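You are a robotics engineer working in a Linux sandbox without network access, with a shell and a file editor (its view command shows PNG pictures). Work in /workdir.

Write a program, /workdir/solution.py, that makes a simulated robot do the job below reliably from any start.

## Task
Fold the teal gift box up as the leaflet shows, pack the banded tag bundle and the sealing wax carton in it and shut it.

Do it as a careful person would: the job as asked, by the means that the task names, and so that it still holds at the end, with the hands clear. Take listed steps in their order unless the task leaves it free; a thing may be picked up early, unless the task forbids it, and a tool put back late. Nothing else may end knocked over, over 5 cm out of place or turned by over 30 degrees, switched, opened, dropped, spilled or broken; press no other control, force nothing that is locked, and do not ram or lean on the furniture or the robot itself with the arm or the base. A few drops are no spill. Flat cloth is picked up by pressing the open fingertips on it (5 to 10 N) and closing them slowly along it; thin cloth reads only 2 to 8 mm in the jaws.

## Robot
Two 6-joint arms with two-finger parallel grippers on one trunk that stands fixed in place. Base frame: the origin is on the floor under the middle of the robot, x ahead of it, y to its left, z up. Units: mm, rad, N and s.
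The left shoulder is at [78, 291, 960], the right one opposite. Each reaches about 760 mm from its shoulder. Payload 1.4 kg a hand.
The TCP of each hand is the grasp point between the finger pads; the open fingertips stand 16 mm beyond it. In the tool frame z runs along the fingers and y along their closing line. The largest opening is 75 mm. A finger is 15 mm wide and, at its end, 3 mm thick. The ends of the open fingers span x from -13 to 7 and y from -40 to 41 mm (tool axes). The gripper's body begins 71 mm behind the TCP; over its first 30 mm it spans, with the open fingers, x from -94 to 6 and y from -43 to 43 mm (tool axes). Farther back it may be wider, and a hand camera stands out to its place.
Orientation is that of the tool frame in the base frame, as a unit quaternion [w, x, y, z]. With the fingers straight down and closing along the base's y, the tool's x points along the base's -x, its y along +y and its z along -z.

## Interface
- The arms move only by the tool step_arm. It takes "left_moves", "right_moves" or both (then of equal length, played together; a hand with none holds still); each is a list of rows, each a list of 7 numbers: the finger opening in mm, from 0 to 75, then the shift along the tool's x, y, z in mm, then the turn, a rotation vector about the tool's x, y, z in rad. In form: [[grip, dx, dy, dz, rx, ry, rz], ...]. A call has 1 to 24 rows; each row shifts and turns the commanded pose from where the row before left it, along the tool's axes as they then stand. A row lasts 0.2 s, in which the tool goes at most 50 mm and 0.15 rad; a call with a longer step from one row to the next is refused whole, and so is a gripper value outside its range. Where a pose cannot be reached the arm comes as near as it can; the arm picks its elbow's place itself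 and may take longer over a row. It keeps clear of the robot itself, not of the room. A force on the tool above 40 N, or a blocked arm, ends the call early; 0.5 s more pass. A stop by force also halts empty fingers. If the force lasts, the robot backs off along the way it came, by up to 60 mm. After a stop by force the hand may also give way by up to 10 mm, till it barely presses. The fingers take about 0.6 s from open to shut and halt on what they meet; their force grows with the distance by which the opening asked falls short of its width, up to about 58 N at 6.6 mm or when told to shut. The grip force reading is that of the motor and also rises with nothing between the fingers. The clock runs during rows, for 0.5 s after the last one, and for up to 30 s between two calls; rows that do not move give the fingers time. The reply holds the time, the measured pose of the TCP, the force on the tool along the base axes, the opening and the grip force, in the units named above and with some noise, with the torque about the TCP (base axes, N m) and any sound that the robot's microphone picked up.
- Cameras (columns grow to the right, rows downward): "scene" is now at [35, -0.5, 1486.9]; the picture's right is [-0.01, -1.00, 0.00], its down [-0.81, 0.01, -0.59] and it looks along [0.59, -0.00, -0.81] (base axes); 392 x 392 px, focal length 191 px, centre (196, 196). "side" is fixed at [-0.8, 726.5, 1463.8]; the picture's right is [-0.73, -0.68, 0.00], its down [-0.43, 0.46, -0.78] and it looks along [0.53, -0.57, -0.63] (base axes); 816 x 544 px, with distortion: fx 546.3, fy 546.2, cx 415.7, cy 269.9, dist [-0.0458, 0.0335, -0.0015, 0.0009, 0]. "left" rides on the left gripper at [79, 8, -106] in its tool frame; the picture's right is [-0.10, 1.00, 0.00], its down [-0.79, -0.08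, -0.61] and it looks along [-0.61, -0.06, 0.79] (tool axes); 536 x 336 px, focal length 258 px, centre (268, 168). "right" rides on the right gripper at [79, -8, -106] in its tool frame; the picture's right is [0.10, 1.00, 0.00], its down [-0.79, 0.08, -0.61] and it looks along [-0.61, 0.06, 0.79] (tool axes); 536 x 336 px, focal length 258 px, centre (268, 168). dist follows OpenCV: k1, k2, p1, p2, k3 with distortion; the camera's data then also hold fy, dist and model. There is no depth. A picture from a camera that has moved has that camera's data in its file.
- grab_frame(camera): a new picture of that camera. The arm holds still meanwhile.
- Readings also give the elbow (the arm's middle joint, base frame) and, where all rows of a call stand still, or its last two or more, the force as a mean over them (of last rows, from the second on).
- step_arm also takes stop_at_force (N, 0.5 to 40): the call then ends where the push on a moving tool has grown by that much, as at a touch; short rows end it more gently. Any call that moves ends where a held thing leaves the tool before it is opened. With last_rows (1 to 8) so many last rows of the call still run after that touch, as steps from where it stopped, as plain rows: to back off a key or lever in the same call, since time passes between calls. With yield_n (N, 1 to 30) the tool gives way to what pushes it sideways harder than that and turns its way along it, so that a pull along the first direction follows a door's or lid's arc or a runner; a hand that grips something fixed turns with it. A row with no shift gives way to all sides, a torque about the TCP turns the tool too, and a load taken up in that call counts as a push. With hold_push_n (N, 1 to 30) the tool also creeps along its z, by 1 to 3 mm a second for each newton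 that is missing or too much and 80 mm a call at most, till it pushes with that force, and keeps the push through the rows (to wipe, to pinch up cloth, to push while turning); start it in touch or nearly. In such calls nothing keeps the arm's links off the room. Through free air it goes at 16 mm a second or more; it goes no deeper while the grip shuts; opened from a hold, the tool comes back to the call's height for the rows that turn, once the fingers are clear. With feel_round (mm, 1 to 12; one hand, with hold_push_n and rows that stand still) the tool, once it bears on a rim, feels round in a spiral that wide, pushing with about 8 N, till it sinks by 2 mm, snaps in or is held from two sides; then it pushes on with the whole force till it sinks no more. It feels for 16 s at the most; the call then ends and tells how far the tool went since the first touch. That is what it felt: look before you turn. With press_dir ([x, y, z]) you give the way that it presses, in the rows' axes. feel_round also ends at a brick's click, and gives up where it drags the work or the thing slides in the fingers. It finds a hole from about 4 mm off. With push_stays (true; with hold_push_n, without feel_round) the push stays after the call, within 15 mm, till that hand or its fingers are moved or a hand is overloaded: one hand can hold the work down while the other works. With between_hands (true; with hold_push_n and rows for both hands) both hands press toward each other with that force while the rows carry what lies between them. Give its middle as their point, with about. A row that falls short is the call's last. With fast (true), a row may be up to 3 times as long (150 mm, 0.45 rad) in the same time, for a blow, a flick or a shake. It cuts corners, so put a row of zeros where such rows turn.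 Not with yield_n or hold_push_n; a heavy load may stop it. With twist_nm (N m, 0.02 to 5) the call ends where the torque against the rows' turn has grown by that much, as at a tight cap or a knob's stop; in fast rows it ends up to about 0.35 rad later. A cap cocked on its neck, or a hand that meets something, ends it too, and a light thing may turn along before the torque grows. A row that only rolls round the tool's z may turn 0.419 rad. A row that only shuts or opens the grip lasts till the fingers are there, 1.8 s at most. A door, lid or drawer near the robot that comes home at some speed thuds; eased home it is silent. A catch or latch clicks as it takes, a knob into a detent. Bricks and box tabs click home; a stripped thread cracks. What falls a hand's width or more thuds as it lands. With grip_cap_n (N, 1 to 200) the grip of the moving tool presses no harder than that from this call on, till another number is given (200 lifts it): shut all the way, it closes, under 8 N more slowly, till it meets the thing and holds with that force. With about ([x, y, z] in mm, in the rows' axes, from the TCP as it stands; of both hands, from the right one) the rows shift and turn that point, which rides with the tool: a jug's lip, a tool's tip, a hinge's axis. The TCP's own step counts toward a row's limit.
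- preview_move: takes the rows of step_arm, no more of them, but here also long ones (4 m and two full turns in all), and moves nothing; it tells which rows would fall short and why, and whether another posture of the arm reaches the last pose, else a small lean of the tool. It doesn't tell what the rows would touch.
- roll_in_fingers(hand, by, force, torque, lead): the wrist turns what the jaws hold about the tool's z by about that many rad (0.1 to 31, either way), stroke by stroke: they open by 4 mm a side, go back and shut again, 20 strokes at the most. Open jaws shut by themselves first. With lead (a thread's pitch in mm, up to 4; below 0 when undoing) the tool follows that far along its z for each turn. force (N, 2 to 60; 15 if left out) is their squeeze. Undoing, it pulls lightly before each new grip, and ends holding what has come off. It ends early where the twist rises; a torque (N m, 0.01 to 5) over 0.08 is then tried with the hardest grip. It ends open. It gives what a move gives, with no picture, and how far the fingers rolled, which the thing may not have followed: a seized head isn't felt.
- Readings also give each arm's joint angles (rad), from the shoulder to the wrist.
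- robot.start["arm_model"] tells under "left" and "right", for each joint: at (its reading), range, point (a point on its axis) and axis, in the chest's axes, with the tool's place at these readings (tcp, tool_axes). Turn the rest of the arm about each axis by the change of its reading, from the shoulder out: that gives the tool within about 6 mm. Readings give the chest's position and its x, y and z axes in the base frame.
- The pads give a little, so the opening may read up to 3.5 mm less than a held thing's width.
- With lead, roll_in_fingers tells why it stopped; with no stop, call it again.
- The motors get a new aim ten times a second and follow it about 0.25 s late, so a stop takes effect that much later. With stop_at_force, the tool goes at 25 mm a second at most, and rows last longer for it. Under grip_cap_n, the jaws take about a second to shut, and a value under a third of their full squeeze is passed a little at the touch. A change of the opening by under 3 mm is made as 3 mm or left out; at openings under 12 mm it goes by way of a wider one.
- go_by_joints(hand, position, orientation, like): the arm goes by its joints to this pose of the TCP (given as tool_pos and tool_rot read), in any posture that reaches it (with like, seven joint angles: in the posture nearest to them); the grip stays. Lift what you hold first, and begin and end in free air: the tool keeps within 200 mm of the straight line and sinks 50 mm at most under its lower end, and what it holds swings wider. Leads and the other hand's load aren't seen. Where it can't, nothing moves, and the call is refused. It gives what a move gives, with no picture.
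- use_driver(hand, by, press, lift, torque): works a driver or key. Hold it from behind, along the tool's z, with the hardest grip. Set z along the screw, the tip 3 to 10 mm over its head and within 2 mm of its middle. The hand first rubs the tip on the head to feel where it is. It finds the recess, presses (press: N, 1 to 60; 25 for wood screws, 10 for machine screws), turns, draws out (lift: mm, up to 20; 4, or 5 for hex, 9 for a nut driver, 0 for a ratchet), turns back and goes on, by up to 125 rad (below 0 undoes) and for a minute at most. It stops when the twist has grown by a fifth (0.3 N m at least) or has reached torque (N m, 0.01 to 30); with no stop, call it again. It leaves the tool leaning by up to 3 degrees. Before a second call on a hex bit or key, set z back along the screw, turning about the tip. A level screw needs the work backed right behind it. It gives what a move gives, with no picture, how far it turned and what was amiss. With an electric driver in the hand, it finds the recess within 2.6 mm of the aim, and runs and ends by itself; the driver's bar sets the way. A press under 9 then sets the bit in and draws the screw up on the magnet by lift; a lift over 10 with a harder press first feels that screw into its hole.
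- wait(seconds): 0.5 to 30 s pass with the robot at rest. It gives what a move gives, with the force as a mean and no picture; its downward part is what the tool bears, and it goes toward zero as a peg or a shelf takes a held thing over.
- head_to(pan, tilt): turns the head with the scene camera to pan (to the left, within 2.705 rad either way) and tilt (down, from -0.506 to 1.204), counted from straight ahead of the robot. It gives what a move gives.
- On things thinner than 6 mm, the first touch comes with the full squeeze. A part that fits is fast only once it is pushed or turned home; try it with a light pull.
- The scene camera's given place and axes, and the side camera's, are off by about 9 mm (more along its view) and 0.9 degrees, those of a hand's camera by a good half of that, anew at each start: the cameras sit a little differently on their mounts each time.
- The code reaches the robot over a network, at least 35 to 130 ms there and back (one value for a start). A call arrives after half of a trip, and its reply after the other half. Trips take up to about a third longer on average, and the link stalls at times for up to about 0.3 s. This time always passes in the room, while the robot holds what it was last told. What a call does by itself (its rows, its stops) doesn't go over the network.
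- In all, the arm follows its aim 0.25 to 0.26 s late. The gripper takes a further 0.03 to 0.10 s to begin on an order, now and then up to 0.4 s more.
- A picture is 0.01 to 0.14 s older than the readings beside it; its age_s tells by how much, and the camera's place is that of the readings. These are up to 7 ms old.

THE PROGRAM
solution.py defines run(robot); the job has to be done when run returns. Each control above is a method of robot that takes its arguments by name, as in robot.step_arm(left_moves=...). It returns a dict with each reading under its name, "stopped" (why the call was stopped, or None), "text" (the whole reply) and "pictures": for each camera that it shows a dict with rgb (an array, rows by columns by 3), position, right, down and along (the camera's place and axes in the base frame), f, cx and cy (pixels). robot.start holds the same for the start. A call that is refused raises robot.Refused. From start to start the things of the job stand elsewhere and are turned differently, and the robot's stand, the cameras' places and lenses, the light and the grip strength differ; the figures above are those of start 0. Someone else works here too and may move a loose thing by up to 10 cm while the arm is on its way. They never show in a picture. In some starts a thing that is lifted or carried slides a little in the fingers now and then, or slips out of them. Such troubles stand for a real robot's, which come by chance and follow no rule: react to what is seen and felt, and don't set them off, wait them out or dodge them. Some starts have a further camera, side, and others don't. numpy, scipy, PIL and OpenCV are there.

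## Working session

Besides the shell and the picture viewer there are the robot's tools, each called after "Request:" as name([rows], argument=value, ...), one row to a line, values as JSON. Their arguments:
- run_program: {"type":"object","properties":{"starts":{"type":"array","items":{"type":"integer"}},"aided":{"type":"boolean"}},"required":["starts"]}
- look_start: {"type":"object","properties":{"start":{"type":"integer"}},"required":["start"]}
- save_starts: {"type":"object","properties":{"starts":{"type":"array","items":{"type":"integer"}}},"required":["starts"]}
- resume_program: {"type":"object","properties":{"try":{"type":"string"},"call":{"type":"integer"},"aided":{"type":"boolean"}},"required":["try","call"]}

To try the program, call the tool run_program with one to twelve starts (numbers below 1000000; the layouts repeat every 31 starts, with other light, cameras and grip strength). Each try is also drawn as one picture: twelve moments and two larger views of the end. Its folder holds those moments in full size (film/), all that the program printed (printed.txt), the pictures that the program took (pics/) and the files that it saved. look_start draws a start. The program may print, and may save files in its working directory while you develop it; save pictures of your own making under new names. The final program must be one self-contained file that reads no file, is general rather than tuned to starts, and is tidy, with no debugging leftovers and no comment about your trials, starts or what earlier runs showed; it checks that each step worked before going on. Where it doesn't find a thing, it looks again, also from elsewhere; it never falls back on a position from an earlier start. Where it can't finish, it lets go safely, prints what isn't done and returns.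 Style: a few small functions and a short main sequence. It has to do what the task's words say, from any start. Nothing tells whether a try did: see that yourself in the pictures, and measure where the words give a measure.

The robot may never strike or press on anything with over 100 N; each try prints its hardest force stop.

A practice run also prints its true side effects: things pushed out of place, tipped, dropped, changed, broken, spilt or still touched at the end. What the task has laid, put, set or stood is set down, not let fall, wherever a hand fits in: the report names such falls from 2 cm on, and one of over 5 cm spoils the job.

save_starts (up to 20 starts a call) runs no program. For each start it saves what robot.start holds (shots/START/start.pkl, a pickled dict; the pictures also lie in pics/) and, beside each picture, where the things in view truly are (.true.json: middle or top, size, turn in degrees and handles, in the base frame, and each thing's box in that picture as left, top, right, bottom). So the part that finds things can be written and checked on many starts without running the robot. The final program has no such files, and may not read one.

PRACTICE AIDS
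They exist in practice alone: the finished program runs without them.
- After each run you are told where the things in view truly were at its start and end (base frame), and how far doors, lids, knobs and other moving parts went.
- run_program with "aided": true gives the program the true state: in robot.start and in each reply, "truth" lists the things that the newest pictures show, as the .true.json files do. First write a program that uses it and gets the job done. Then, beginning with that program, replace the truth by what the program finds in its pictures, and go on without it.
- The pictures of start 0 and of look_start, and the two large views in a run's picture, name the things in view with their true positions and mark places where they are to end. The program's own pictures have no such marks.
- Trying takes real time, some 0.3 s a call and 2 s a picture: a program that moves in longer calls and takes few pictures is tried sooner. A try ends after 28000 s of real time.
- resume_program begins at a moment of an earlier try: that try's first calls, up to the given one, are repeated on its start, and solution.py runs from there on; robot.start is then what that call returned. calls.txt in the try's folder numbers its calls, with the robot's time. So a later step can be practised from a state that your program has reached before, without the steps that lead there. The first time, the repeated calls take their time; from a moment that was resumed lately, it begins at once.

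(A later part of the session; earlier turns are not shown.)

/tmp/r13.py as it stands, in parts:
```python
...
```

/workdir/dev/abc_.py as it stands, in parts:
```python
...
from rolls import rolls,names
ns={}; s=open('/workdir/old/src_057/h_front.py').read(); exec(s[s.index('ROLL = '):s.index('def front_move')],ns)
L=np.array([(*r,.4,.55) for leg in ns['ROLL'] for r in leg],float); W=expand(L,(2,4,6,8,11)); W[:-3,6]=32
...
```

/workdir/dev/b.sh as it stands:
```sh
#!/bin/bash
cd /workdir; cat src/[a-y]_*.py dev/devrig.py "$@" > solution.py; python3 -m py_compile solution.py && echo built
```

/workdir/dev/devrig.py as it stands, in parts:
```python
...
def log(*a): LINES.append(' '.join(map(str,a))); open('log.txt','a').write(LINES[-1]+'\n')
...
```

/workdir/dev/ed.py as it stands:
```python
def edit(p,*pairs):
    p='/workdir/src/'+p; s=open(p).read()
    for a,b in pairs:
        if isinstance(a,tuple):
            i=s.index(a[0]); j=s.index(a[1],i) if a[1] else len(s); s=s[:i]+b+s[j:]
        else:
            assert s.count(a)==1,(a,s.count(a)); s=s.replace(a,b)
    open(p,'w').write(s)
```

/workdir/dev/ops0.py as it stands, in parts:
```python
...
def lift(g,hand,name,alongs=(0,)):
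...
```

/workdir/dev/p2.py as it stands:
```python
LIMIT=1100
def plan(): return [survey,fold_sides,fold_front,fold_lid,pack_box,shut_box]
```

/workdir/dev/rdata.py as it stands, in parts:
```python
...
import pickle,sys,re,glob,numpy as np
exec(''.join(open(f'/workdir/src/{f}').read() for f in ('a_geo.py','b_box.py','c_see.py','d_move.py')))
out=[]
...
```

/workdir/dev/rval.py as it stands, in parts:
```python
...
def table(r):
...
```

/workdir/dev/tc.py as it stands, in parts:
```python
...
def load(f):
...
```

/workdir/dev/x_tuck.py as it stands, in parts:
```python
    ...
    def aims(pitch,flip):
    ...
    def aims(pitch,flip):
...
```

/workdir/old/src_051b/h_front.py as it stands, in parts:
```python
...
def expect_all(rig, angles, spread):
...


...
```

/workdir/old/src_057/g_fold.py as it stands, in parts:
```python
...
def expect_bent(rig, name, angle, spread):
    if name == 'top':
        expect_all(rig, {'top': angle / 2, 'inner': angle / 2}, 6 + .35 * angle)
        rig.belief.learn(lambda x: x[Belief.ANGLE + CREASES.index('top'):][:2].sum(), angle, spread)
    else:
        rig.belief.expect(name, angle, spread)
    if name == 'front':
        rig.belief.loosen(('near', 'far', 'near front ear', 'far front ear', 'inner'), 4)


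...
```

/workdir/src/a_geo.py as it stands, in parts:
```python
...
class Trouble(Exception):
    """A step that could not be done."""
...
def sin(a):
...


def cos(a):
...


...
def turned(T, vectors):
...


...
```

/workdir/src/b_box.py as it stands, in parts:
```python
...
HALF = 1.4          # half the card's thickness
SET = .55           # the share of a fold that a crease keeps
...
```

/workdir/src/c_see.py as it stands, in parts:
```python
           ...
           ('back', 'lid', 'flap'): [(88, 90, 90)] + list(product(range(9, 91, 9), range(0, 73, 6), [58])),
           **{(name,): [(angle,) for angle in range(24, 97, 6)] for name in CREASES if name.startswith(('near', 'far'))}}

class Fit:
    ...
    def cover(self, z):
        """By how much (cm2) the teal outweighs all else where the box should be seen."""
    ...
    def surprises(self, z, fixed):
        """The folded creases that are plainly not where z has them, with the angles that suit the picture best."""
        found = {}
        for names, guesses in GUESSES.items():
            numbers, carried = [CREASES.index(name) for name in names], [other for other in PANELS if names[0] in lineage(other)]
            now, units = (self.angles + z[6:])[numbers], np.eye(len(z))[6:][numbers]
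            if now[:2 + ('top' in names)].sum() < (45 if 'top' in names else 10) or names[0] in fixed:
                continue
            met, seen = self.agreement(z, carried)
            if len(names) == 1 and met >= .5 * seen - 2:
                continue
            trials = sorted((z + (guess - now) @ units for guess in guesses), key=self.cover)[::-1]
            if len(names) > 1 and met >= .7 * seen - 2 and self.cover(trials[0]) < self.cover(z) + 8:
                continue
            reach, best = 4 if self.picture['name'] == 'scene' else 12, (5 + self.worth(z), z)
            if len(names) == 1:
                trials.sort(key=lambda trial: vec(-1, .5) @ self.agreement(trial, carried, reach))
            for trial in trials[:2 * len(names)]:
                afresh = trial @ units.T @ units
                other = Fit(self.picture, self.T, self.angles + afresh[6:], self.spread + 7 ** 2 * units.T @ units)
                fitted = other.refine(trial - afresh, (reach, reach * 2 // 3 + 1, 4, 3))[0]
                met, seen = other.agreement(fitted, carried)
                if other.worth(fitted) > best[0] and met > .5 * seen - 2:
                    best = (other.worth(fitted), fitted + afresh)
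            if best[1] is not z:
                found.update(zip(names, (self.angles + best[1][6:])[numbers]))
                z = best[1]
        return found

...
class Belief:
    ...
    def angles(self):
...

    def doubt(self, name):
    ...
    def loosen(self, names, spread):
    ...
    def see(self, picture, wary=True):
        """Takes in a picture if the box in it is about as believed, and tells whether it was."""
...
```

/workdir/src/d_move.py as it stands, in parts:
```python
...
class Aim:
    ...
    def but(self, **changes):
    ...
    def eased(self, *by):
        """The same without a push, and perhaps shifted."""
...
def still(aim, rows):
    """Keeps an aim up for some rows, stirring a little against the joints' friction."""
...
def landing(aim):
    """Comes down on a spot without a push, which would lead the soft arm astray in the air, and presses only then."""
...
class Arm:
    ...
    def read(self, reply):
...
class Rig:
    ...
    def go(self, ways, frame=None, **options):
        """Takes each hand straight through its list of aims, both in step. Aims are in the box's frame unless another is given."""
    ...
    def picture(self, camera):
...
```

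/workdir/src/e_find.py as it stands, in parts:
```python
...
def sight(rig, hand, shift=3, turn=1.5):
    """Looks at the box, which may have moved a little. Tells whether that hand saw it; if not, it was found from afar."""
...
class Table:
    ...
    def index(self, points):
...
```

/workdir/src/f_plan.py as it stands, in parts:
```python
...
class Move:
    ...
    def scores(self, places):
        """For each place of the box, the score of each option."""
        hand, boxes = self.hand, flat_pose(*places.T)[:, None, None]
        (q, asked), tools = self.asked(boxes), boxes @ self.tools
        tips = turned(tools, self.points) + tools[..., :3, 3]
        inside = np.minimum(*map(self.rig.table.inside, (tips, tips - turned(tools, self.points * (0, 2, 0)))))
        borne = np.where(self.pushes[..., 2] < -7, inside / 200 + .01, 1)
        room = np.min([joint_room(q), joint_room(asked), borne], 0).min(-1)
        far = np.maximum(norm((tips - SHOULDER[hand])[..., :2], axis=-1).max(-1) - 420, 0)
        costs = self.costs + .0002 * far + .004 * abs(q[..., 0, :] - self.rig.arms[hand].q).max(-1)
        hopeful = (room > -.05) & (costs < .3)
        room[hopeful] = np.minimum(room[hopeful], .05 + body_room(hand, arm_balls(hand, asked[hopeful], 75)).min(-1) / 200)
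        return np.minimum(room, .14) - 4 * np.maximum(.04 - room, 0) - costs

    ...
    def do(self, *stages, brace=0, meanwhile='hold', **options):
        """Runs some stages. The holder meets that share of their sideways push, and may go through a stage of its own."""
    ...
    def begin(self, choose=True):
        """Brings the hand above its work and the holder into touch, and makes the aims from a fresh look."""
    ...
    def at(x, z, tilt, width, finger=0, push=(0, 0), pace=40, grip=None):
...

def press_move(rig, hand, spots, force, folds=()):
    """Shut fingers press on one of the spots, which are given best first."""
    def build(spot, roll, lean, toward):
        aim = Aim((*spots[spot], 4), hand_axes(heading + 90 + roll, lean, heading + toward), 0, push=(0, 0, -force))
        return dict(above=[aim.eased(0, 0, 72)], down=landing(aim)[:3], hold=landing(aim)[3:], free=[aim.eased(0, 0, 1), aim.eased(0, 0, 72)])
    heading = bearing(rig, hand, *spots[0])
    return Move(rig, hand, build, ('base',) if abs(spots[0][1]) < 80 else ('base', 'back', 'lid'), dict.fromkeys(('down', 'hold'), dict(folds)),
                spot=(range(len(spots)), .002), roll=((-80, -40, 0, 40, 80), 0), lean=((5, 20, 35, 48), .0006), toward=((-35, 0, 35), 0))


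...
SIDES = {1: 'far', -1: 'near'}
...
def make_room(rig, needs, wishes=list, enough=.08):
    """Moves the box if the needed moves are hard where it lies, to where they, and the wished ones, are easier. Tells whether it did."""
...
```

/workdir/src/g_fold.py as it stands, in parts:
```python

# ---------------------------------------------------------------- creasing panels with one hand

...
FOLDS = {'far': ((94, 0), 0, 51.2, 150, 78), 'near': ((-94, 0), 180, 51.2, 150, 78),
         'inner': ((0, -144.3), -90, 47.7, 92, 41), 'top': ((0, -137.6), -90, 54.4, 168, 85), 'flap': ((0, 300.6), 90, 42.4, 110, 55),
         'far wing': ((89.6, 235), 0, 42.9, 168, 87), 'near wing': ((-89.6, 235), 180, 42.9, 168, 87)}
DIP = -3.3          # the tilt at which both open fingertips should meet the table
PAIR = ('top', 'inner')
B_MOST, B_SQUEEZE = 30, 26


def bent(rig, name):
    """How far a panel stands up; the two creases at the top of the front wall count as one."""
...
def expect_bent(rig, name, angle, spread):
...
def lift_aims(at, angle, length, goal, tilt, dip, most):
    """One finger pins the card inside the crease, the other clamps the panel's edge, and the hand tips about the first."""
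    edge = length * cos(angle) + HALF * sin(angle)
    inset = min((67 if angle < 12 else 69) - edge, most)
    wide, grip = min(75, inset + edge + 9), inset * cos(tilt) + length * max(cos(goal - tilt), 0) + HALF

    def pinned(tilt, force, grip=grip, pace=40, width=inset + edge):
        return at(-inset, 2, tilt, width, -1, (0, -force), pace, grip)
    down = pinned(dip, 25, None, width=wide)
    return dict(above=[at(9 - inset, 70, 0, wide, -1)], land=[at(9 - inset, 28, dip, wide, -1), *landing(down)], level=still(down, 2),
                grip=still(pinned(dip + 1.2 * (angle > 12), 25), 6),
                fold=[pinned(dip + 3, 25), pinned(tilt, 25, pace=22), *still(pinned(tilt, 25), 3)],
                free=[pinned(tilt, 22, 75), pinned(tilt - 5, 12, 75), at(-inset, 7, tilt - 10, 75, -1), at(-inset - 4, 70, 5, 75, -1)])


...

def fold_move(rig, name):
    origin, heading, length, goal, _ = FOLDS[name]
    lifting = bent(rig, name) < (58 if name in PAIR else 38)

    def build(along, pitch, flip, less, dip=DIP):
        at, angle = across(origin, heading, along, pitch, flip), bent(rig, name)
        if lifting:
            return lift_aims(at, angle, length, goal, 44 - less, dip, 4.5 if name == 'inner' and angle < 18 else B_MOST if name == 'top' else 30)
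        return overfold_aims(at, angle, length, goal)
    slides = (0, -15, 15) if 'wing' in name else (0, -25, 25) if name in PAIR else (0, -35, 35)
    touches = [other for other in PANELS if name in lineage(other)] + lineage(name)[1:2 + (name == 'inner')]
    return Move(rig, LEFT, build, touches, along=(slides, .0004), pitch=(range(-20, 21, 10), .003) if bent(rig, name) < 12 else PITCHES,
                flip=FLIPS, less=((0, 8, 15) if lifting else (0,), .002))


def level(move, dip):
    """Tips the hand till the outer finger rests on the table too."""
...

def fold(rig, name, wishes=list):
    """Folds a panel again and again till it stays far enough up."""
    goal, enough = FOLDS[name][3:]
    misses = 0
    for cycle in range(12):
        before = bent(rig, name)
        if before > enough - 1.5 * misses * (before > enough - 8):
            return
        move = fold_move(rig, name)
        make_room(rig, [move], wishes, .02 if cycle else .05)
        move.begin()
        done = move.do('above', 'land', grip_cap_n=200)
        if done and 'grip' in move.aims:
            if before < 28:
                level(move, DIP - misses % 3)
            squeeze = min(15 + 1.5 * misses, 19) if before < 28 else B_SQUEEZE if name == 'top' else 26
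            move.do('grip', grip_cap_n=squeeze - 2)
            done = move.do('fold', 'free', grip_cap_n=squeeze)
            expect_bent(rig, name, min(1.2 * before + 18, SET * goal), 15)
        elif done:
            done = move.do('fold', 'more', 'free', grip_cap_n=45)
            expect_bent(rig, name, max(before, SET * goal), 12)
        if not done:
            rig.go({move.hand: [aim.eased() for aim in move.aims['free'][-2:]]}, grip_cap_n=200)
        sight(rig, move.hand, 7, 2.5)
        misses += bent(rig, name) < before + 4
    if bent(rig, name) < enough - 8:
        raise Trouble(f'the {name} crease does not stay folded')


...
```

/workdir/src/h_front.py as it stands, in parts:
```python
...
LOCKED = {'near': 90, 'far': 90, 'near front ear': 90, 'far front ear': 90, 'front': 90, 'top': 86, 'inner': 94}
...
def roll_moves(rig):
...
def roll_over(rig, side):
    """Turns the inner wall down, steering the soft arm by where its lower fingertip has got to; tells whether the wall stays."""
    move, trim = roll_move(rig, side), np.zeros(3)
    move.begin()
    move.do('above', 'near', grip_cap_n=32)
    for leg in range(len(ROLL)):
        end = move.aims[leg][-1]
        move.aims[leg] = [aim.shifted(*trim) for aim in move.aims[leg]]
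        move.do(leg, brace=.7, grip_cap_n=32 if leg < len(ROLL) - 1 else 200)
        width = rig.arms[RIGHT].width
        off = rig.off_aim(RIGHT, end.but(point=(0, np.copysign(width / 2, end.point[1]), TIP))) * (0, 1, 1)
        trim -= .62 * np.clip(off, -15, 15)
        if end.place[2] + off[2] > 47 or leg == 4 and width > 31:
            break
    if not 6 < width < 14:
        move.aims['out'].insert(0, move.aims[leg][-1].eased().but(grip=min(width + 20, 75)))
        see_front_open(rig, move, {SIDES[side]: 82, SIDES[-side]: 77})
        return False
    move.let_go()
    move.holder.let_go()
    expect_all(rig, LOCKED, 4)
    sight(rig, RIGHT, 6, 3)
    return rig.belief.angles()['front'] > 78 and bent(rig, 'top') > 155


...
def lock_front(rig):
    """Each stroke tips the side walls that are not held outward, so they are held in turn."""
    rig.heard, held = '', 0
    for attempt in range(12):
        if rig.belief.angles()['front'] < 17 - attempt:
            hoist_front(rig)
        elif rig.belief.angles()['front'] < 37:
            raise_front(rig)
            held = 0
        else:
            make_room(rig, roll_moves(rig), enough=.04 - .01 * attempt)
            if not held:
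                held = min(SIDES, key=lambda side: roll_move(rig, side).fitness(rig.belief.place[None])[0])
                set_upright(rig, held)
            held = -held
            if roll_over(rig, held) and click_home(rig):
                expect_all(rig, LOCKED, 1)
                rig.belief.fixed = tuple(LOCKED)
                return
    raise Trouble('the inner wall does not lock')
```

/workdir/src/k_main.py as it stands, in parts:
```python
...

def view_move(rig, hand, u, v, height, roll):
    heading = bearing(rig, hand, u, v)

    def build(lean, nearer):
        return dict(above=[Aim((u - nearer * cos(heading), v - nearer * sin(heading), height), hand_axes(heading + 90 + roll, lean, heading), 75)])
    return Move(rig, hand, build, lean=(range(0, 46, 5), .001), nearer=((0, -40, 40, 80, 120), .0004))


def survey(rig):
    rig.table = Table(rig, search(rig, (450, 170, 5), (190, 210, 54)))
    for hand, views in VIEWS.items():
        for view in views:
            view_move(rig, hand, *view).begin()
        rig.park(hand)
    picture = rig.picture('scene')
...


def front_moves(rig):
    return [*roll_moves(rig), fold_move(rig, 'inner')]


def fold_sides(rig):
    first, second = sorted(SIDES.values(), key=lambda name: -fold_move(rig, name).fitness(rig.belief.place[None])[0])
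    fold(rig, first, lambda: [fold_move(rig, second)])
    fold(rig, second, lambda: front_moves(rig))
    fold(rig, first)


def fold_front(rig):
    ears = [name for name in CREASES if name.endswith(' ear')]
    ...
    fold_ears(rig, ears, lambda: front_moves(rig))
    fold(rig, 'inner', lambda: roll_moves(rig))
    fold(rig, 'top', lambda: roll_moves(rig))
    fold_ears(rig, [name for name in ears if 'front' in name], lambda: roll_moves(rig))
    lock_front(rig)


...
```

```bash
cd /workdir && cat > /tmp/e2.py <<'EOF'
exec(open('/workdir/dev/ed.py').read())
edit('g_fold.py',
 ("-90, 47.7, 92, 41), 'top': ((0, -137.6), -90, 54.4, 168, 85)","-90, 47.7, 92, 34), 'top': ((0, -137.6), -90, 54.4, 168, 82)"),
 ("B_MOST, B_SQUEEZE = 30, 26\n",""),
 ("    inset = min((67 if angle < 12 else 69) - edge, most)\n","    inset, dip = (min(67 - edge, most), dip) if angle < 12 else (min(69 - edge, 30), min(angle / 4 - 3, 3))\n"),
 ("grip=still(pinned(dip + 1.2 * (angle > 12), 25), 6),","grip=still(pinned(dip, 25), 6),"),
 ("def fold_move(rig, name):",'''def scrape_aims(at, angle, length, tilt):
    """One finger pins the front wall. The other stands the inner wall up, then scrapes up from its foot, and so drags the strip
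    between the two walls along: of two creases so close together, the first to give would take all of a plain fold."""
    edge = length * cos(angle) + HALF * sin(angle)
    inset, rocking = min(68 - edge, 30), np.clip(52 - angle, 0, 15)

    def pinned(tilt, width, force=25, pace=40, grip=inset * cos(tilt) + HALF):
        return at(-inset, 2, tilt, width, -1, (0, -force), pace, grip)
    down, foot = pinned(3, min(75, inset + max(edge, 8) + 9), grip=None), inset + 9
    closing = zip((0, .3, .6, .9, 1, 1, .7, .35, 0, 0, 0, 0), np.linspace(inset + max(edge, 9), foot, 12))
    end = pinned(tilt, .8 * inset)
    return dict(above=[down.eased(0, 0, 68)], land=landing(down),
                grip=[pinned(3 + rocking * share, width, grip=foot - 3) for share, width in closing],
                fold=[pinned(6, foot), end.but(pace=22), *still(end, 4)],
                free=[pinned(tilt, 50, 22, grip=75), pinned(tilt - 5, 75, 12, grip=75), at(-inset, 7, tilt - 10, 75, -1), at(-inset - 4, 70, 5, 75, -1)])


def fold_move(rig, name):'''),
 ("lifting = bent(rig, name) < (58 if name in PAIR else 38)","lifting = bent(rig, name) < 38 or name in PAIR"),
 ("        if lifting:\n            return lift_aims(at, angle, length, goal, 44 - less, dip, 4.5 if name == 'inner' and angle < 18 else B_MOST if name == 'top' else 30)\n",
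  "        if name == 'top':\n            return scrape_aims(at, angle, length, 44 - less)\n        if lifting:\n            return lift_aims(at, angle, length, goal, 44 - less, dip, 4.5 if name == 'inner' else 30)\n"),
 (("def fold(rig, name, wishes=list):","# ------"),'''def lift(move, before, misses):
    """Clamps a panel that is still low and tips it up; tells whether the stroke was completed."""
    if before < 12:
        level(move, DIP - misses % 3)
    squeeze = min(15 + 1.5 * misses, 19) if before < 28 else 26
    move.do('grip', grip_cap_n=min(squeeze - 2, 20))
    return move.do('fold', 'free', grip_cap_n=squeeze)


def scrape(move):
    """Scrapes only once the jaws have closed up to the foot of the wall."""
    for _ in range(3):
        move.do('grip', grip_cap_n=20)
        if move.rig.arms[move.hand].width < move.aims['grip'][-1].opening + 6:
            break
        move.aims['grip'] = move.aims['grip'][4:]
    return move.do('fold', 'free', grip_cap_n=28)


def fold(rig, name, wishes=list):
    """Folds a panel again and again till it stays far enough up."""
    origin, _, _, goal, enough = FOLDS[name]
    misses = 0
    for cycle in range(14):
        before = bent(rig, name)
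        if before > enough - 1.5 * misses * (before > enough - 8):
            return
        move = fold_move(rig, name)
        make_room(rig, [move], wishes, .02 if cycle else .05)
        move.begin()
        done = move.do('above', 'land', grip_cap_n=200)
        if done and 'grip' in move.aims:
            done = scrape(move) if name == 'top' else lift(move, before, misses)
            expect_bent(rig, name, min(1.2 * before + 18, SET * goal), 15)
        elif done:
            done = move.do('fold', 'more', 'free', grip_cap_n=45)
            expect_bent(rig, name, max(before, SET * goal), 12)
        if not done:
            rig.go({move.hand: [aim.eased() for aim in move.aims['free'][-2:]]}, grip_cap_n=200)
        sight(rig, move.hand, 7, 2.5)
        if name not in PAIR and rig.belief.doubt(name) > 3.4:
            rig.belief.loosen([name], 12)
            view_move(rig, move.hand, *origin, 115, 0).begin()
        misses += bent(rig, name) < before + 4
    if bent(rig, name) < enough - 8:
        raise Trouble(f'the {name} crease does not stay folded')


'''))
s=open('/workdir/src/k_main.py').read(); view=s[s.index('def view_move'):s.index('def survey')]
edit('k_main.py',(view,''),
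 ("def front_moves(rig):\n    return [*roll_moves(rig), fold_move(rig, 'inner')]","def front_moves(rig):\n    return [*roll_moves(rig), fold_move(rig, 'top')]"),
 ("def fold_sides(rig):\n","def fold_sides(rig):\n    \"\"\"The inner wall's crease is eased first, while the blank still lies flat.\"\"\"\n    fold(rig, 'inner', lambda: [fold_move(rig, name) for name in SIDES.values()])\n"),
 ("    fold(rig, 'inner', lambda: roll_moves(rig))\n",""))
edit('f_plan.py',("def press_move(",view+"def press_move("),
 ("        inside = np.minimum(*map(self.rig.table.inside, (tips, tips - turned(tools, self.points * (0, 2, 0)))))\n        borne = np.where(self.pushes[..., 2] < -7, inside / 200 + .01, 1)\n",
  "        pin, other = map(self.rig.table.inside, (tips, tips - turned(tools, self.points * (0, 2, 0))))\n        borne = np.where(self.pushes[..., 2] < -7, np.minimum(pin, abs(other + 14) - 14) / 200 + .01, 1)\n"))
edit('c_see.py',("for angle in range(24, 97, 6)]","for angle in (0, 12, *range(24, 97, 6))]"),
 ("            if len(names) == 1 and met >= .5 * seen - 2:\n                continue\n","            sure = met >= (.5 if len(names) == 1 else .7) * seen - 2\n            if sure and len(names) == 1 and self.picture['name'] != 'scene':\n                continue\n"),
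 ("            if len(names) > 1 and met >= .7 * seen - 2 and self.cover(trials[0]) < self.cover(z) + 8:","            if sure and self.cover(trials[0]) < self.cover(z) + 8:"),
 ("            if len(names) == 1:\n                trials.sort","            if len(names) == 1 and not sure:\n                trials.sort"))
EOF
python3 /tmp/e2.py; cat > /tmp/t23.py <<'EOF'
import os,sys,re,glob; sys.argv=['x']; __name__='y'; exec(open('/workdir/dev/tc.py').read())
for f in ['runs/059_start23/look078.pkl']+[f'{d}/look{int(n):03d}.pkl' for d in sorted(glob.glob('runs/059_start*')) for n in re.findall(r'^(\d+) \d+s look s',open(d+'/log.txt').read(),re.M)[2:5]]:
    g,p,t,dd=load(f); t0=time.time(); ok=g.belief.see(p); a=g.belief.angles()
    print(f[5:],ok,f'{time.time()-t0:.1f}s',*[f'{n}:{a[n]:.0f}/{t[n]:.0f}' for n in t if abs(a[n]-t[n])>6 and n not in PAIR and n in dd['fresh']],flush=True)
EOF
python3 /tmp/t23.py; sed -i 's/res.sp=((85,2).*/res.sp=((52,43),(55,40),(45,45),(30,40),(45,58),(62,40),(25,52),(60,55))/' /tmp/r13.py; time python3 /tmp/r13.py
```

```text
059_start23/look078.pkl True 0.6s
059_start0/look366.pkl True 1.4s near front ear:90/81
059_start0/look412.pkl True 1.5s near front ear:90/81
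059_start0/look470.pkl True 1.5s
059_start13/look383.pkl True 2.9s near:90/82
059_start14/look464.pkl True 1.7s
059_start16/look382.pkl True 1.5s near:90/82
059_start16/look407.pkl True 1.5s near:90/82
059_start16/look452.pkl True 1.6s
059_start2/look376.pkl True 3.1s
059_start2/look436.pkl True 1.6s near:90/80
059_start2/look462.pkl True 1.5s near:90/80
059_start20/look370.pkl True 1.6s
059_start20/look472.pkl True 1.3s near:90/80
059_start20/look497.pkl True 1.7s near:90/80
059_start23/look078.pkl True 0.6s
059_start23/look091.pkl False 0.7s
059_start23/look093.pkl False 0.7s
059_start25/look377.pkl True 1.3s
059_start3/look336.pkl True 1.4s near back ear:87/70
059_start3/look383.pkl True 1.3s near:90/79
059_start3/look466.pkl True 1.3s near back ear:87/70
059_start4/look493.pkl True 1.5s near:90/82
059_start5/look307.pkl True 1.7s
059_start5/look393.pkl True 1.7s near front ear:90/81 front:44/52
059_start5/look429.pkl True 3.6s far back ear:84/69
059_start9/look289.pkl True 1.4s
059_start9/look334.pkl True 1.7s
059_start9/look390.pkl True 3.1s
(52, 43) 0.92 t84 | (55, 40) 0.96 t84 | (45, 45) 0.94 t82 | (30, 40) 0.96 t74 | (45, 58) 0.98 t76 | (62, 40) 0.94 t90 | (25, 52) 0.94 t68 | (60, 55) 0.96 t83 all 0.95
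[[ 91.  81. 101.  90.  90.  89.  90.]
 [ 91.  83.  98.  90.  90.  90.  90.]
 [ 90.  80. 101.  90.  90.  89.  90.]
 [ 91.  84.  98.  90.  90.  89.  90.]
 [ 91.  90.  92.  90.  90.  89.  90.]
 [ 91.  91.  91.  90.  90.  90.  90.]
 [ 91.  86.  96.  90.  90.  91.  90.]
 [ 91.  81. 101.  90.  90.  89.  90.]]
real	0m11.276s
user	0m11.058s
sys	0m0.208s
```

```bash
cd /workdir && cat > /tmp/e3.py <<'EOF'
exec(open('/workdir/dev/ed.py').read())
edit('h_front.py',
 ("    return rig.belief.angles()['front'] > 78 and bent(rig, 'top') > 155\n","    if rig.belief.angles()['front'] > 78 and bent(rig, 'top') > 155:\n        return True\n    expect_all(rig, dict.fromkeys(('near', 'far', 'near front ear', 'far front ear'), 81), 3)\n    return False\n"),
 ("                rig.belief.fixed = tuple(LOCKED)\n","                rig.belief.fixed = tuple(LOCKED)\n                rig.belief.loosen(('near back ear', 'far back ear'), 9)\n"))
EOF
python3 /tmp/e3.py; bash dev/b.sh dev/p2.py && (timeout 280 python3 dev/fake.py 23 | tail -2 & timeout 280 python3 dev/fake.py 6 | tail -2; wait); grep -E "==|>|SHIFT|TROUBLE|UNREACH|Error" /tmp/fake_start23/log.txt | cut -c1-110 | head -60
```

```text
built
real 59 sim 698
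real 84 sim 798
== survey
  > view_move r le0 ne120 s0.08 c0.05 pair0.08
  > view_move r le10 ne120 s0.06 c0.06 pair0.06
  > view_move r le5 ne40 s0.10 c0.02 pair0.10
  > view_move l le0 ne40 s0.12 c0.02 pair0.12
  > view_move l le0 ne0 s0.14 c0.00 pair0.14
  > view_move l le5 ne80 s0.08 c0.04 pair0.08
  > view_move l le0 ne80 s0.09 c0.03 pair0.09
== fold inner
  > press_move l sp1 ro40 le5 to-35 s0.12 c0.00 pair0.00
22 35s SHIFT [549 102 20] -> [519 262 20] 
  > fold_move l al-25 pi20 fl1 le0 s-0.00 c0.07 pair-0.00
  > fold_move l al-25 pi20 fl1 le0 s0.07 c0.05 pair0.07
== fold near
  > press_move l sp1 ro40 le5 to0 s0.13 c0.00 pair0.00
38 73s SHIFT [519 262 20] -> [579 182 20] 
  > fold_move l al-35 pi20 fl1 le15 s-0.07 c0.19 pair-0.07
  > view_move l le5 ne0 s0.12 c0.01 pair0.12
  > fold_move l al0 pi30 fl1 le15 s-0.05 c0.18 pair-0.05
  > view_move l le5 ne0 s0.12 c0.01 pair0.12
  > press_move l sp1 ro0 le5 to0 s0.12 c0.00 pair0.00
60 115s SHIFT [579 182 20] -> [549 262 20] 
  > fold_move l al0 pi20 fl0 le0 s-0.02 c0.13 pair-0.02
  > view_move l le0 ne0 s0.13 c0.00 pair0.13
== fold far
  > pinch_move l si-1 al0 pi0 fl1 ti0 s0.14 c0.00 pair0.00
72 143s SHIFT [549 262 20] -> [519 142 20] 
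  > fold_move l al35 pi-20 fl1 le0 s-0.16 c0.17 pair-0.16
   UNREACHABLE left -0.06 [-0.03 1.41 0.38 1.29 1.22 1.91]
  > view_move l le0 ne120 s0.08 c0.05 pair0.08
  > fold_move l al35 pi-30 fl1 le0 s-0.06 c0.17 pair-0.06
  > view_move l le0 ne120 s0.08 c0.05 pair0.08
  > pinch_move l si-1 al0 pi0 fl1 ti0 s0.14 c0.00 pair0.00
97 194s SHIFT [519 142 20] -> [519 182 20] 
  > fold_move l al35 pi-10 fl1 le0 s-0.01 c0.12 pair-0.01
  > view_move l le0 ne120 s0.08 c0.05 pair0.08
== fold near
  > pinch_move l si-1 al0 pi0 fl1 ti0 s0.14 c0.00 pair0.00
113 225s SHIFT [519 182 20] -> [489 142 2] 
== fold_ears
  > pinch_move l si-1 al0 pi0 fl1 ti0 s0.14 c0.00 pair0.00
120 236s SHIFT [489 142 2] -> [549 62 -34] 
  > ear_move r fl0 ya-22 le0 pi-30 s0.03 c0.07 pair0.05
  > press_move l sp1 ro-80 le5 to0 s0.11 c0.00 pair0.00
  > pinch_move l si-1 al0 pi0 fl1 ti0 s0.13 c0.00 pair0.00
135 266s SHIFT [549 62 -34] -> [519 102 20] 
  > ear_move l fl1 ya0 le12 pi-15 s0.07 c0.05 pair0.07
  > press_move r sp1 ro-40 le35 to-35 s0.08 c0.02 pair0.00
  > ear_move r fl1 ya0 le0 pi0 s0.09 c0.02 pair0.09
  > press_move l sp1 ro-40 le20 to-35 s0.11 c0.01 pair0.00
  > pinch_move l si-1 al0 pi0 fl1 ti0 s0.14 c0.00 pair0.00
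162 321s SHIFT [519 102 20] -> [519 102 -16] 
  > ear_move l fl1 ya0 le12 pi0 s0.11 c0.02 pair0.08
  > press_move r sp1 ro0 le35 to35 s0.08 c0.02 pair0.00
== fold top
  > fold_move l al0 pi20 fl1 le0 s0.07 c0.04 pair0.07
  > fold_move l al0 pi20 fl1 le0 s0.08 c0.04 pair0.08
== fold_ears
== lock_front
== hoist_front
```

Request:
run_program(starts=[1,6,7,8,10,11,12,17,21,23,27,30], aided=true)

```text
start 1: the program ran to its end; ended at 267 s after 136 calls; force stops 2, the hardest at 40 N; side effects: none; picture: runs/061_start1/film.png
truly, at the start (base frame, mm): teal gift box middle [469.0, 169.0, 751.0], turned -18.0 degrees; banded tag bundle middle [564.0, -96.0, 764.0], turned 139.0 degrees; teal gift box inside top [469.0, 171.0, 753.0], turned -18.0 degrees; sealing wax carton middle [494.0, -167.0, 764.0], turned 132.0 degrees; teal gift box left lid wing middle [434.0, 415.0, 751.0], turned to 0.0 degrees (shut 90.0, open 0.0); teal gift box left back ear middle [390.0, 313.0, 751.0], turned to 0.0 degrees (shut 90.0, open 0.0); teal gift box left side middle [355.0, 206.0, 751.0], turned to 0.0 degrees (shut 90.0, open 0.0); teal gift box lid middle [537.0, 378.0, 751.0], turned to 0.0 degrees (shut 90.0, open 0.0); teal gift box lid flap middle [569.0, 475.0, 751.0], turned to 0.0 degrees (shut 90.0, open 0.0); teal gift box back wall middle [504.0, 276.0, 751.0], turned to -0.0 degrees (shut 90.0, open 0.0)
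truly, at the end (base frame, mm): teal gift box middle [503.0, 266.0, 752.0], turned -18.0 degrees; banded tag bundle middle [564.0, -96.0, 764.0], turned 139.0 degrees; teal gift box inside top [503.0, 267.0, 753.0], turned -18.0 degrees; sealing wax carton middle [494.0, -167.0, 764.0], turned 132.0 degrees; teal gift box left back ear middle [428.0, 408.0, 765.0], turned to 0.0 degrees (shut 90.0, open 0.0); teal gift box left lid wing middle [469.0, 511.0, 752.0], turned to 0.0 degrees (shut 90.0, open 0.0); teal gift box left side middle [393.0, 302.0, 765.0], turned to 31.2 degrees (shut 90.0, open 0.0); teal gift box left front ear middle [358.0, 195.0, 765.0], turned to -0.0 degrees (shut 90.0, open 0.0); teal gift box back wall middle [538.0, 372.0, 752.0], turned to 0.0 degrees (shut 90.0, open 0.0); teal gift box lid middle [571.0, 474.0, 751.0], turned to -0.0 degrees (shut 90.0, open 0.0); teal gift box lid flap middle [604.0, 571.0, 752.0], turned to 0.0 degrees (shut 90.0, open 0.0)
truly, parts that move: teal gift box left lid wing turns from 90 (shut) to 0 (open) degrees: 0 at the start, 0 to 0 on the way, 0 at the end; teal gift box left back ear turns from 90 (shut) to 0 (open) degrees: 0 at the start, 0 to 0 on the way, 0 at the end; teal gift box left side turns from 90 (shut) to 0 (open) degrees: 0 at the start, 0 to 32.7 on the way, 31.2 at the end; teal gift box lid turns from 90 (shut) to 0 (open) degrees: 0 at the start, -0.1 to 0 on the way, -0 at the end; teal gift box lid flap turns from 90 (shut) to 0 (open) degrees: 0 at the start, 0 to 0 on the way, 0 at the end; teal gift box back wall turns from 90 (shut) to 0 (open) degrees: -0 at the start, -0 to 0.1 on the way, 0 at the end; teal gift box inner wall turns from 90 (shut) to 0 (open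) degrees: -0 at the start, -0 to 31 on the way, 30 at the end; teal gift box wall top turns from 90 (shut) to 0 (open) degrees: -0 at the start, -0 to 2.1 on the way, 1.7 at the end
TROUBLE the near crease does not stay folded
real 787 sim 267

start 6: the program ran to its end; ended at 1066 s after 543 calls; force stops 2, the hardest at 40 N; side effects: none; picture: runs/061_start6/film.png
truly, at the start (base frame, mm): teal gift box middle [330.0, 215.0, 751.0], turned -9.0 degrees; banded tag bundle middle [405.0, -114.0, 764.0], turned 149.0 degrees; teal gift box inside top [330.0, 217.0, 753.0], turned -9.0 degrees; sealing wax carton middle [348.0, -197.0, 764.0], turned 142.0 degrees; teal gift box back wall middle [347.0, 326.0, 751.0], turned to -0.0 degrees (shut 90.0, open 0.0); teal gift box left side middle [211.0, 234.0, 751.0], turned to -0.0 degrees (shut 90.0, open 0.0); teal gift box left back ear middle [229.0, 344.0, 751.0], turned to 0.0 degrees (shut 90.0, open 0.0); teal gift box front wall middle [312.0, 104.0, 751.0], turned to -0.0 degrees (shut 90.0, open 0.0); teal gift box right side middle [448.0, 197.0, 751.0], turned to 0.0 degrees (shut 90.0, open 0.0); teal gift box right back ear middle [465.0, 307.0, 751.0], turned to 0.0 degrees (shut 90.0, open 0.0); teal gift box left front ear middle [194.0, 123.0, 751.0], turned to -0.0 degrees (shut 90.0, open 0.0); teal gift box wall top middle [307.0, 76.0, 751.0], turned to -0.0 degrees (shut 90.0, open 0.0); teal gift box lid middle [364.0, 432.0, 751.0], turned to 0.0 degrees (shut 90.0, open 0.0); teal gift box inner wall middle [303.0, 48.0, 751.0], turned to -0.0 degrees (shut 90.0, open 0.0); teal gift box right front ear middle [430.0, 86.0, 751.0], turned to -0.0 degrees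 (shut 90.0, open 0.0); teal gift box left lid wing middle [256.0, 452.0, 751.0], turned to 0.0 degrees (shut 90.0, open 0.0)
truly, at the end (base frame, mm): teal gift box middle [347.0, 155.0, 752.0], turned -21.0 degrees; banded tag bundle middle [405.0, -114.0, 764.0], turned 149.0 degrees; teal gift box inside top [347.0, 156.0, 753.0], turned -21.0 degrees; sealing wax carton middle [348.0, -197.0, 764.0], turned 142.0 degrees; teal gift box left lid wing middle [326.0, 402.0, 752.0], turned to 1.3 degrees (shut 90.0, open 0.0); teal gift box lid flap middle [464.0, 454.0, 752.0], turned to 0.4 degrees (shut 90.0, open 0.0); teal gift box left back ear middle [312.0, 268.0, 783.0], turned to 70.8 degrees (shut 90.0, open 0.0); teal gift box lid middle [427.0, 359.0, 751.0], turned to -0.0 degrees (shut 90.0, open 0.0); teal gift box back wall middle [388.0, 259.0, 751.0], turned to -0.0 degrees (shut 90.0, open 0.0); teal gift box left side middle [254.0, 192.0, 776.0], turned to 76.7 degrees (shut 90.0, open 0.0); small order board middle [376.0, -156.0, 753.0], turned 146.0 degrees; teal gift box right lid wing middle [530.0, 322.0, 752.0], turned to 0.6 degrees (shut 90.0, open 0.0); teal gift box right back ear middle [443.0, 209.0, 782.0], turned to 85.5 degrees (shut 90.0, open 0.0)
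truly, parts that move: teal gift box back wall turns from 90 (shut) to 0 (open) degrees: -0 at the start, -0.5 to 7.5 on the way, -0 at the end; teal gift box left side turns from 90 (shut) to 0 (open) degrees: -0 at the start, -0 to 137.2 on the way, 76.7 at the end; teal gift box left back ear turns from 90 (shut) to 0 (open) degrees: 0 at the start, -5.3 to 161.2 on the way, 70.8 at the end; teal gift box front wall turns from 90 (shut) to 0 (open) degrees: -0 at the start, -0.1 to 92 on the way, 46.4 at the end; teal gift box right side turns from 90 (shut) to 0 (open) degrees: 0 at the start, 0 to 139.2 on the way, 79.9 at the end; teal gift box right back ear turns from 90 (shut) to 0 (open) degrees: 0 at the start, -10.1 to 159 on the way, 85.5 at the end; teal gift box left front ear turns from 90 (shut) to 0 (open) degrees: -0 at the start, -5.3 to 140.4 on the way, 76.4 at the end; teal gift box wall top turns from 90 (shut) to 0 (open) degrees: -0 at the start, -0 to 73.5 on the way, 10.1 at the end
TROUBLE the inner wall does not lock
real 4502 sim 1066

start 7: the program ran to its end; ended at 1103 s after 554 calls; force stops 1, the hardest at 40 N; side effects: gift box right side is still touched; picture: runs/061_start7/film.png
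truly, at the start (base frame, mm): teal gift box middle [462.0, 159.0, 751.0], turned 30.0 degrees; banded tag bundle middle [579.0, -235.0, 764.0], turned 2.0 degrees; teal gift box inside top [461.0, 161.0, 753.0], turned 30.0 degrees; sealing wax carton middle [581.0, -135.0, 764.0], turned -5.0 degrees; teal gift box left back ear middle [302.0, 196.0, 751.0], turned to 0.0 degrees (shut 90.0, open 0.0); teal gift box left side middle [358.0, 99.0, 751.0], turned to 0.0 degrees (shut 90.0, open 0.0); teal gift box back wall middle [406.0, 256.0, 751.0], turned to -0.0 degrees (shut 90.0, open 0.0); teal gift box left lid wing middle [256.0, 297.0, 751.0], turned to 0.0 degrees (shut 90.0, open 0.0); teal gift box left front ear middle [414.0, 2.0, 751.0], turned to -0.0 degrees (shut 90.0, open 0.0); teal gift box lid middle [352.0, 349.0, 751.0], turned to 0.0 degrees (shut 90.0, open 0.0); teal gift box front wall middle [518.0, 62.0, 751.0], turned to -0.0 degrees (shut 90.0, open 0.0); teal gift box wall top middle [532.0, 37.0, 751.0], turned to -0.0 degrees (shut 90.0, open 0.0); teal gift box right back ear middle [509.0, 316.0, 751.0], turned to 0.0 degrees (shut 90.0, open 0.0); teal gift box right side middle [565.0, 219.0, 751.0], turned to 0.0 degrees (shut 90.0, open 0.0); teal gift box inner wall middle [546.0, 12.0, 751.0], turned to -0.0 degrees (shut 90.0, open 0.0); teal gift box lid flap middle [301.0, 438.0, 751.0], turned to 0.0 degrees (shut 90.0, open 0.0)
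truly, at the end (base frame, mm): teal gift box middle [355.0, 84.0, 751.0], turned -19.0 degrees; banded tag bundle middle [321.0, 110.0, 761.0], turned 70.0 degrees; teal gift box inside top [355.0, 86.0, 753.0], turned -19.0 degrees; sealing wax carton middle [389.0, 76.0, 761.0], turned 71.0 degrees; teal gift box right side middle [444.0, 54.0, 777.0], turned to 89.1 degrees (shut 90.0, open 0.0); teal gift box right front ear middle [390.0, -16.0, 777.0], turned to 89.6 degrees (shut 90.0, open 0.0); teal gift box lid flap middle [450.0, 365.0, 835.0], turned to 58.9 degrees (shut 90.0, open 0.0); teal gift box inner wall middle [329.0, 9.0, 779.0], turned to 101.5 degrees (shut 90.0, open 0.0); teal gift box wall top middle [328.0, 5.0, 803.0], turned to 77.5 degrees (shut 90.0, open 0.0); teal gift box front wall middle [327.0, 2.0, 777.0], turned to 89.6 degrees (shut 90.0, open 0.0); teal gift box right back ear middle [445.0, 143.0, 777.0], turned to 86.9 degrees (shut 90.0, open 0.0); teal gift box lid middle [423.0, 286.0, 791.0], turned to -0.7 degrees (shut 90.0, open 0.0); teal gift box left lid wing middle [340.0, 312.0, 811.0], turned to 96.8 degrees (shut 90.0, open 0.0); teal gift box back wall middle [391.0, 189.0, 759.0], turned to 17.8 degrees (shut 90.0, open 0.0); teal gift box right lid wing middle [506.0, 255.0, 811.0], turned to 93.6 degrees (shut 90.0, open 0.0); teal gift box left side middle [265.0, 115.0, 777.0], turned to 88.7 degrees (shut 90.0, open 0.0)
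truly, parts that move: teal gift box left back ear turns from 90 (shut) to 0 (open) degrees: 0 at the start, -7.7 to 159.7 on the way, 88 at the end; teal gift box left side turns from 90 (shut) to 0 (open) degrees: 0 at the start, 0 to 138.3 on the way, 88.7 at the end; teal gift box back wall turns from 90 (shut) to 0 (open) degrees: -0 at the start, -0.4 to 52.2 on the way, 17.8 at the end; teal gift box left lid wing turns from 90 (shut) to 0 (open) degrees: 0 at the start, 0 to 169 on the way, 96.8 at the end; teal gift box left front ear turns from 90 (shut) to 0 (open) degrees: -0 at the start, -7.7 to 143.1 on the way, 89.6 at the end; teal gift box lid turns from 90 (shut) to 0 (open) degrees: 0 at the start, -0.7 to 11.9 on the way, -0.7 at the end; teal gift box front wall turns from 90 (shut) to 0 (open) degrees: -0 at the start, -0 to 90.6 on the way, 89.6 at the end; teal gift box wall top turns from 90 (shut) to 0 (open) degrees: -0 at the start, -0 to 85 on the way, 77.5 at the end
rm(**{h + '_moves': r[i:i + 24] for h, r in rows.items()}, **options))
              ~~~~~~~~~~~~~~~~~~~^^^^^^^^^^^^^^^^^^^^^^^^^^^^^^^^^^^^^^^^^^^^^^^^^^^^^^^^^^^^^^^^^^^
  File "solution.py", line 2177, in call
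    if s.t>LIMIT: raise TimeoutError
                  ^^^^^^^^^^^^^^^^^^
TimeoutError

real 4444 sim 1103

start 8: the program ran to its end; ended at 1101 s after 557 calls; force stops 1, the hardest at 40 N; side effects: gift box front is still touched; gift box inner is still touched; gift box left side is still touched; picture: runs/061_start8/film.png
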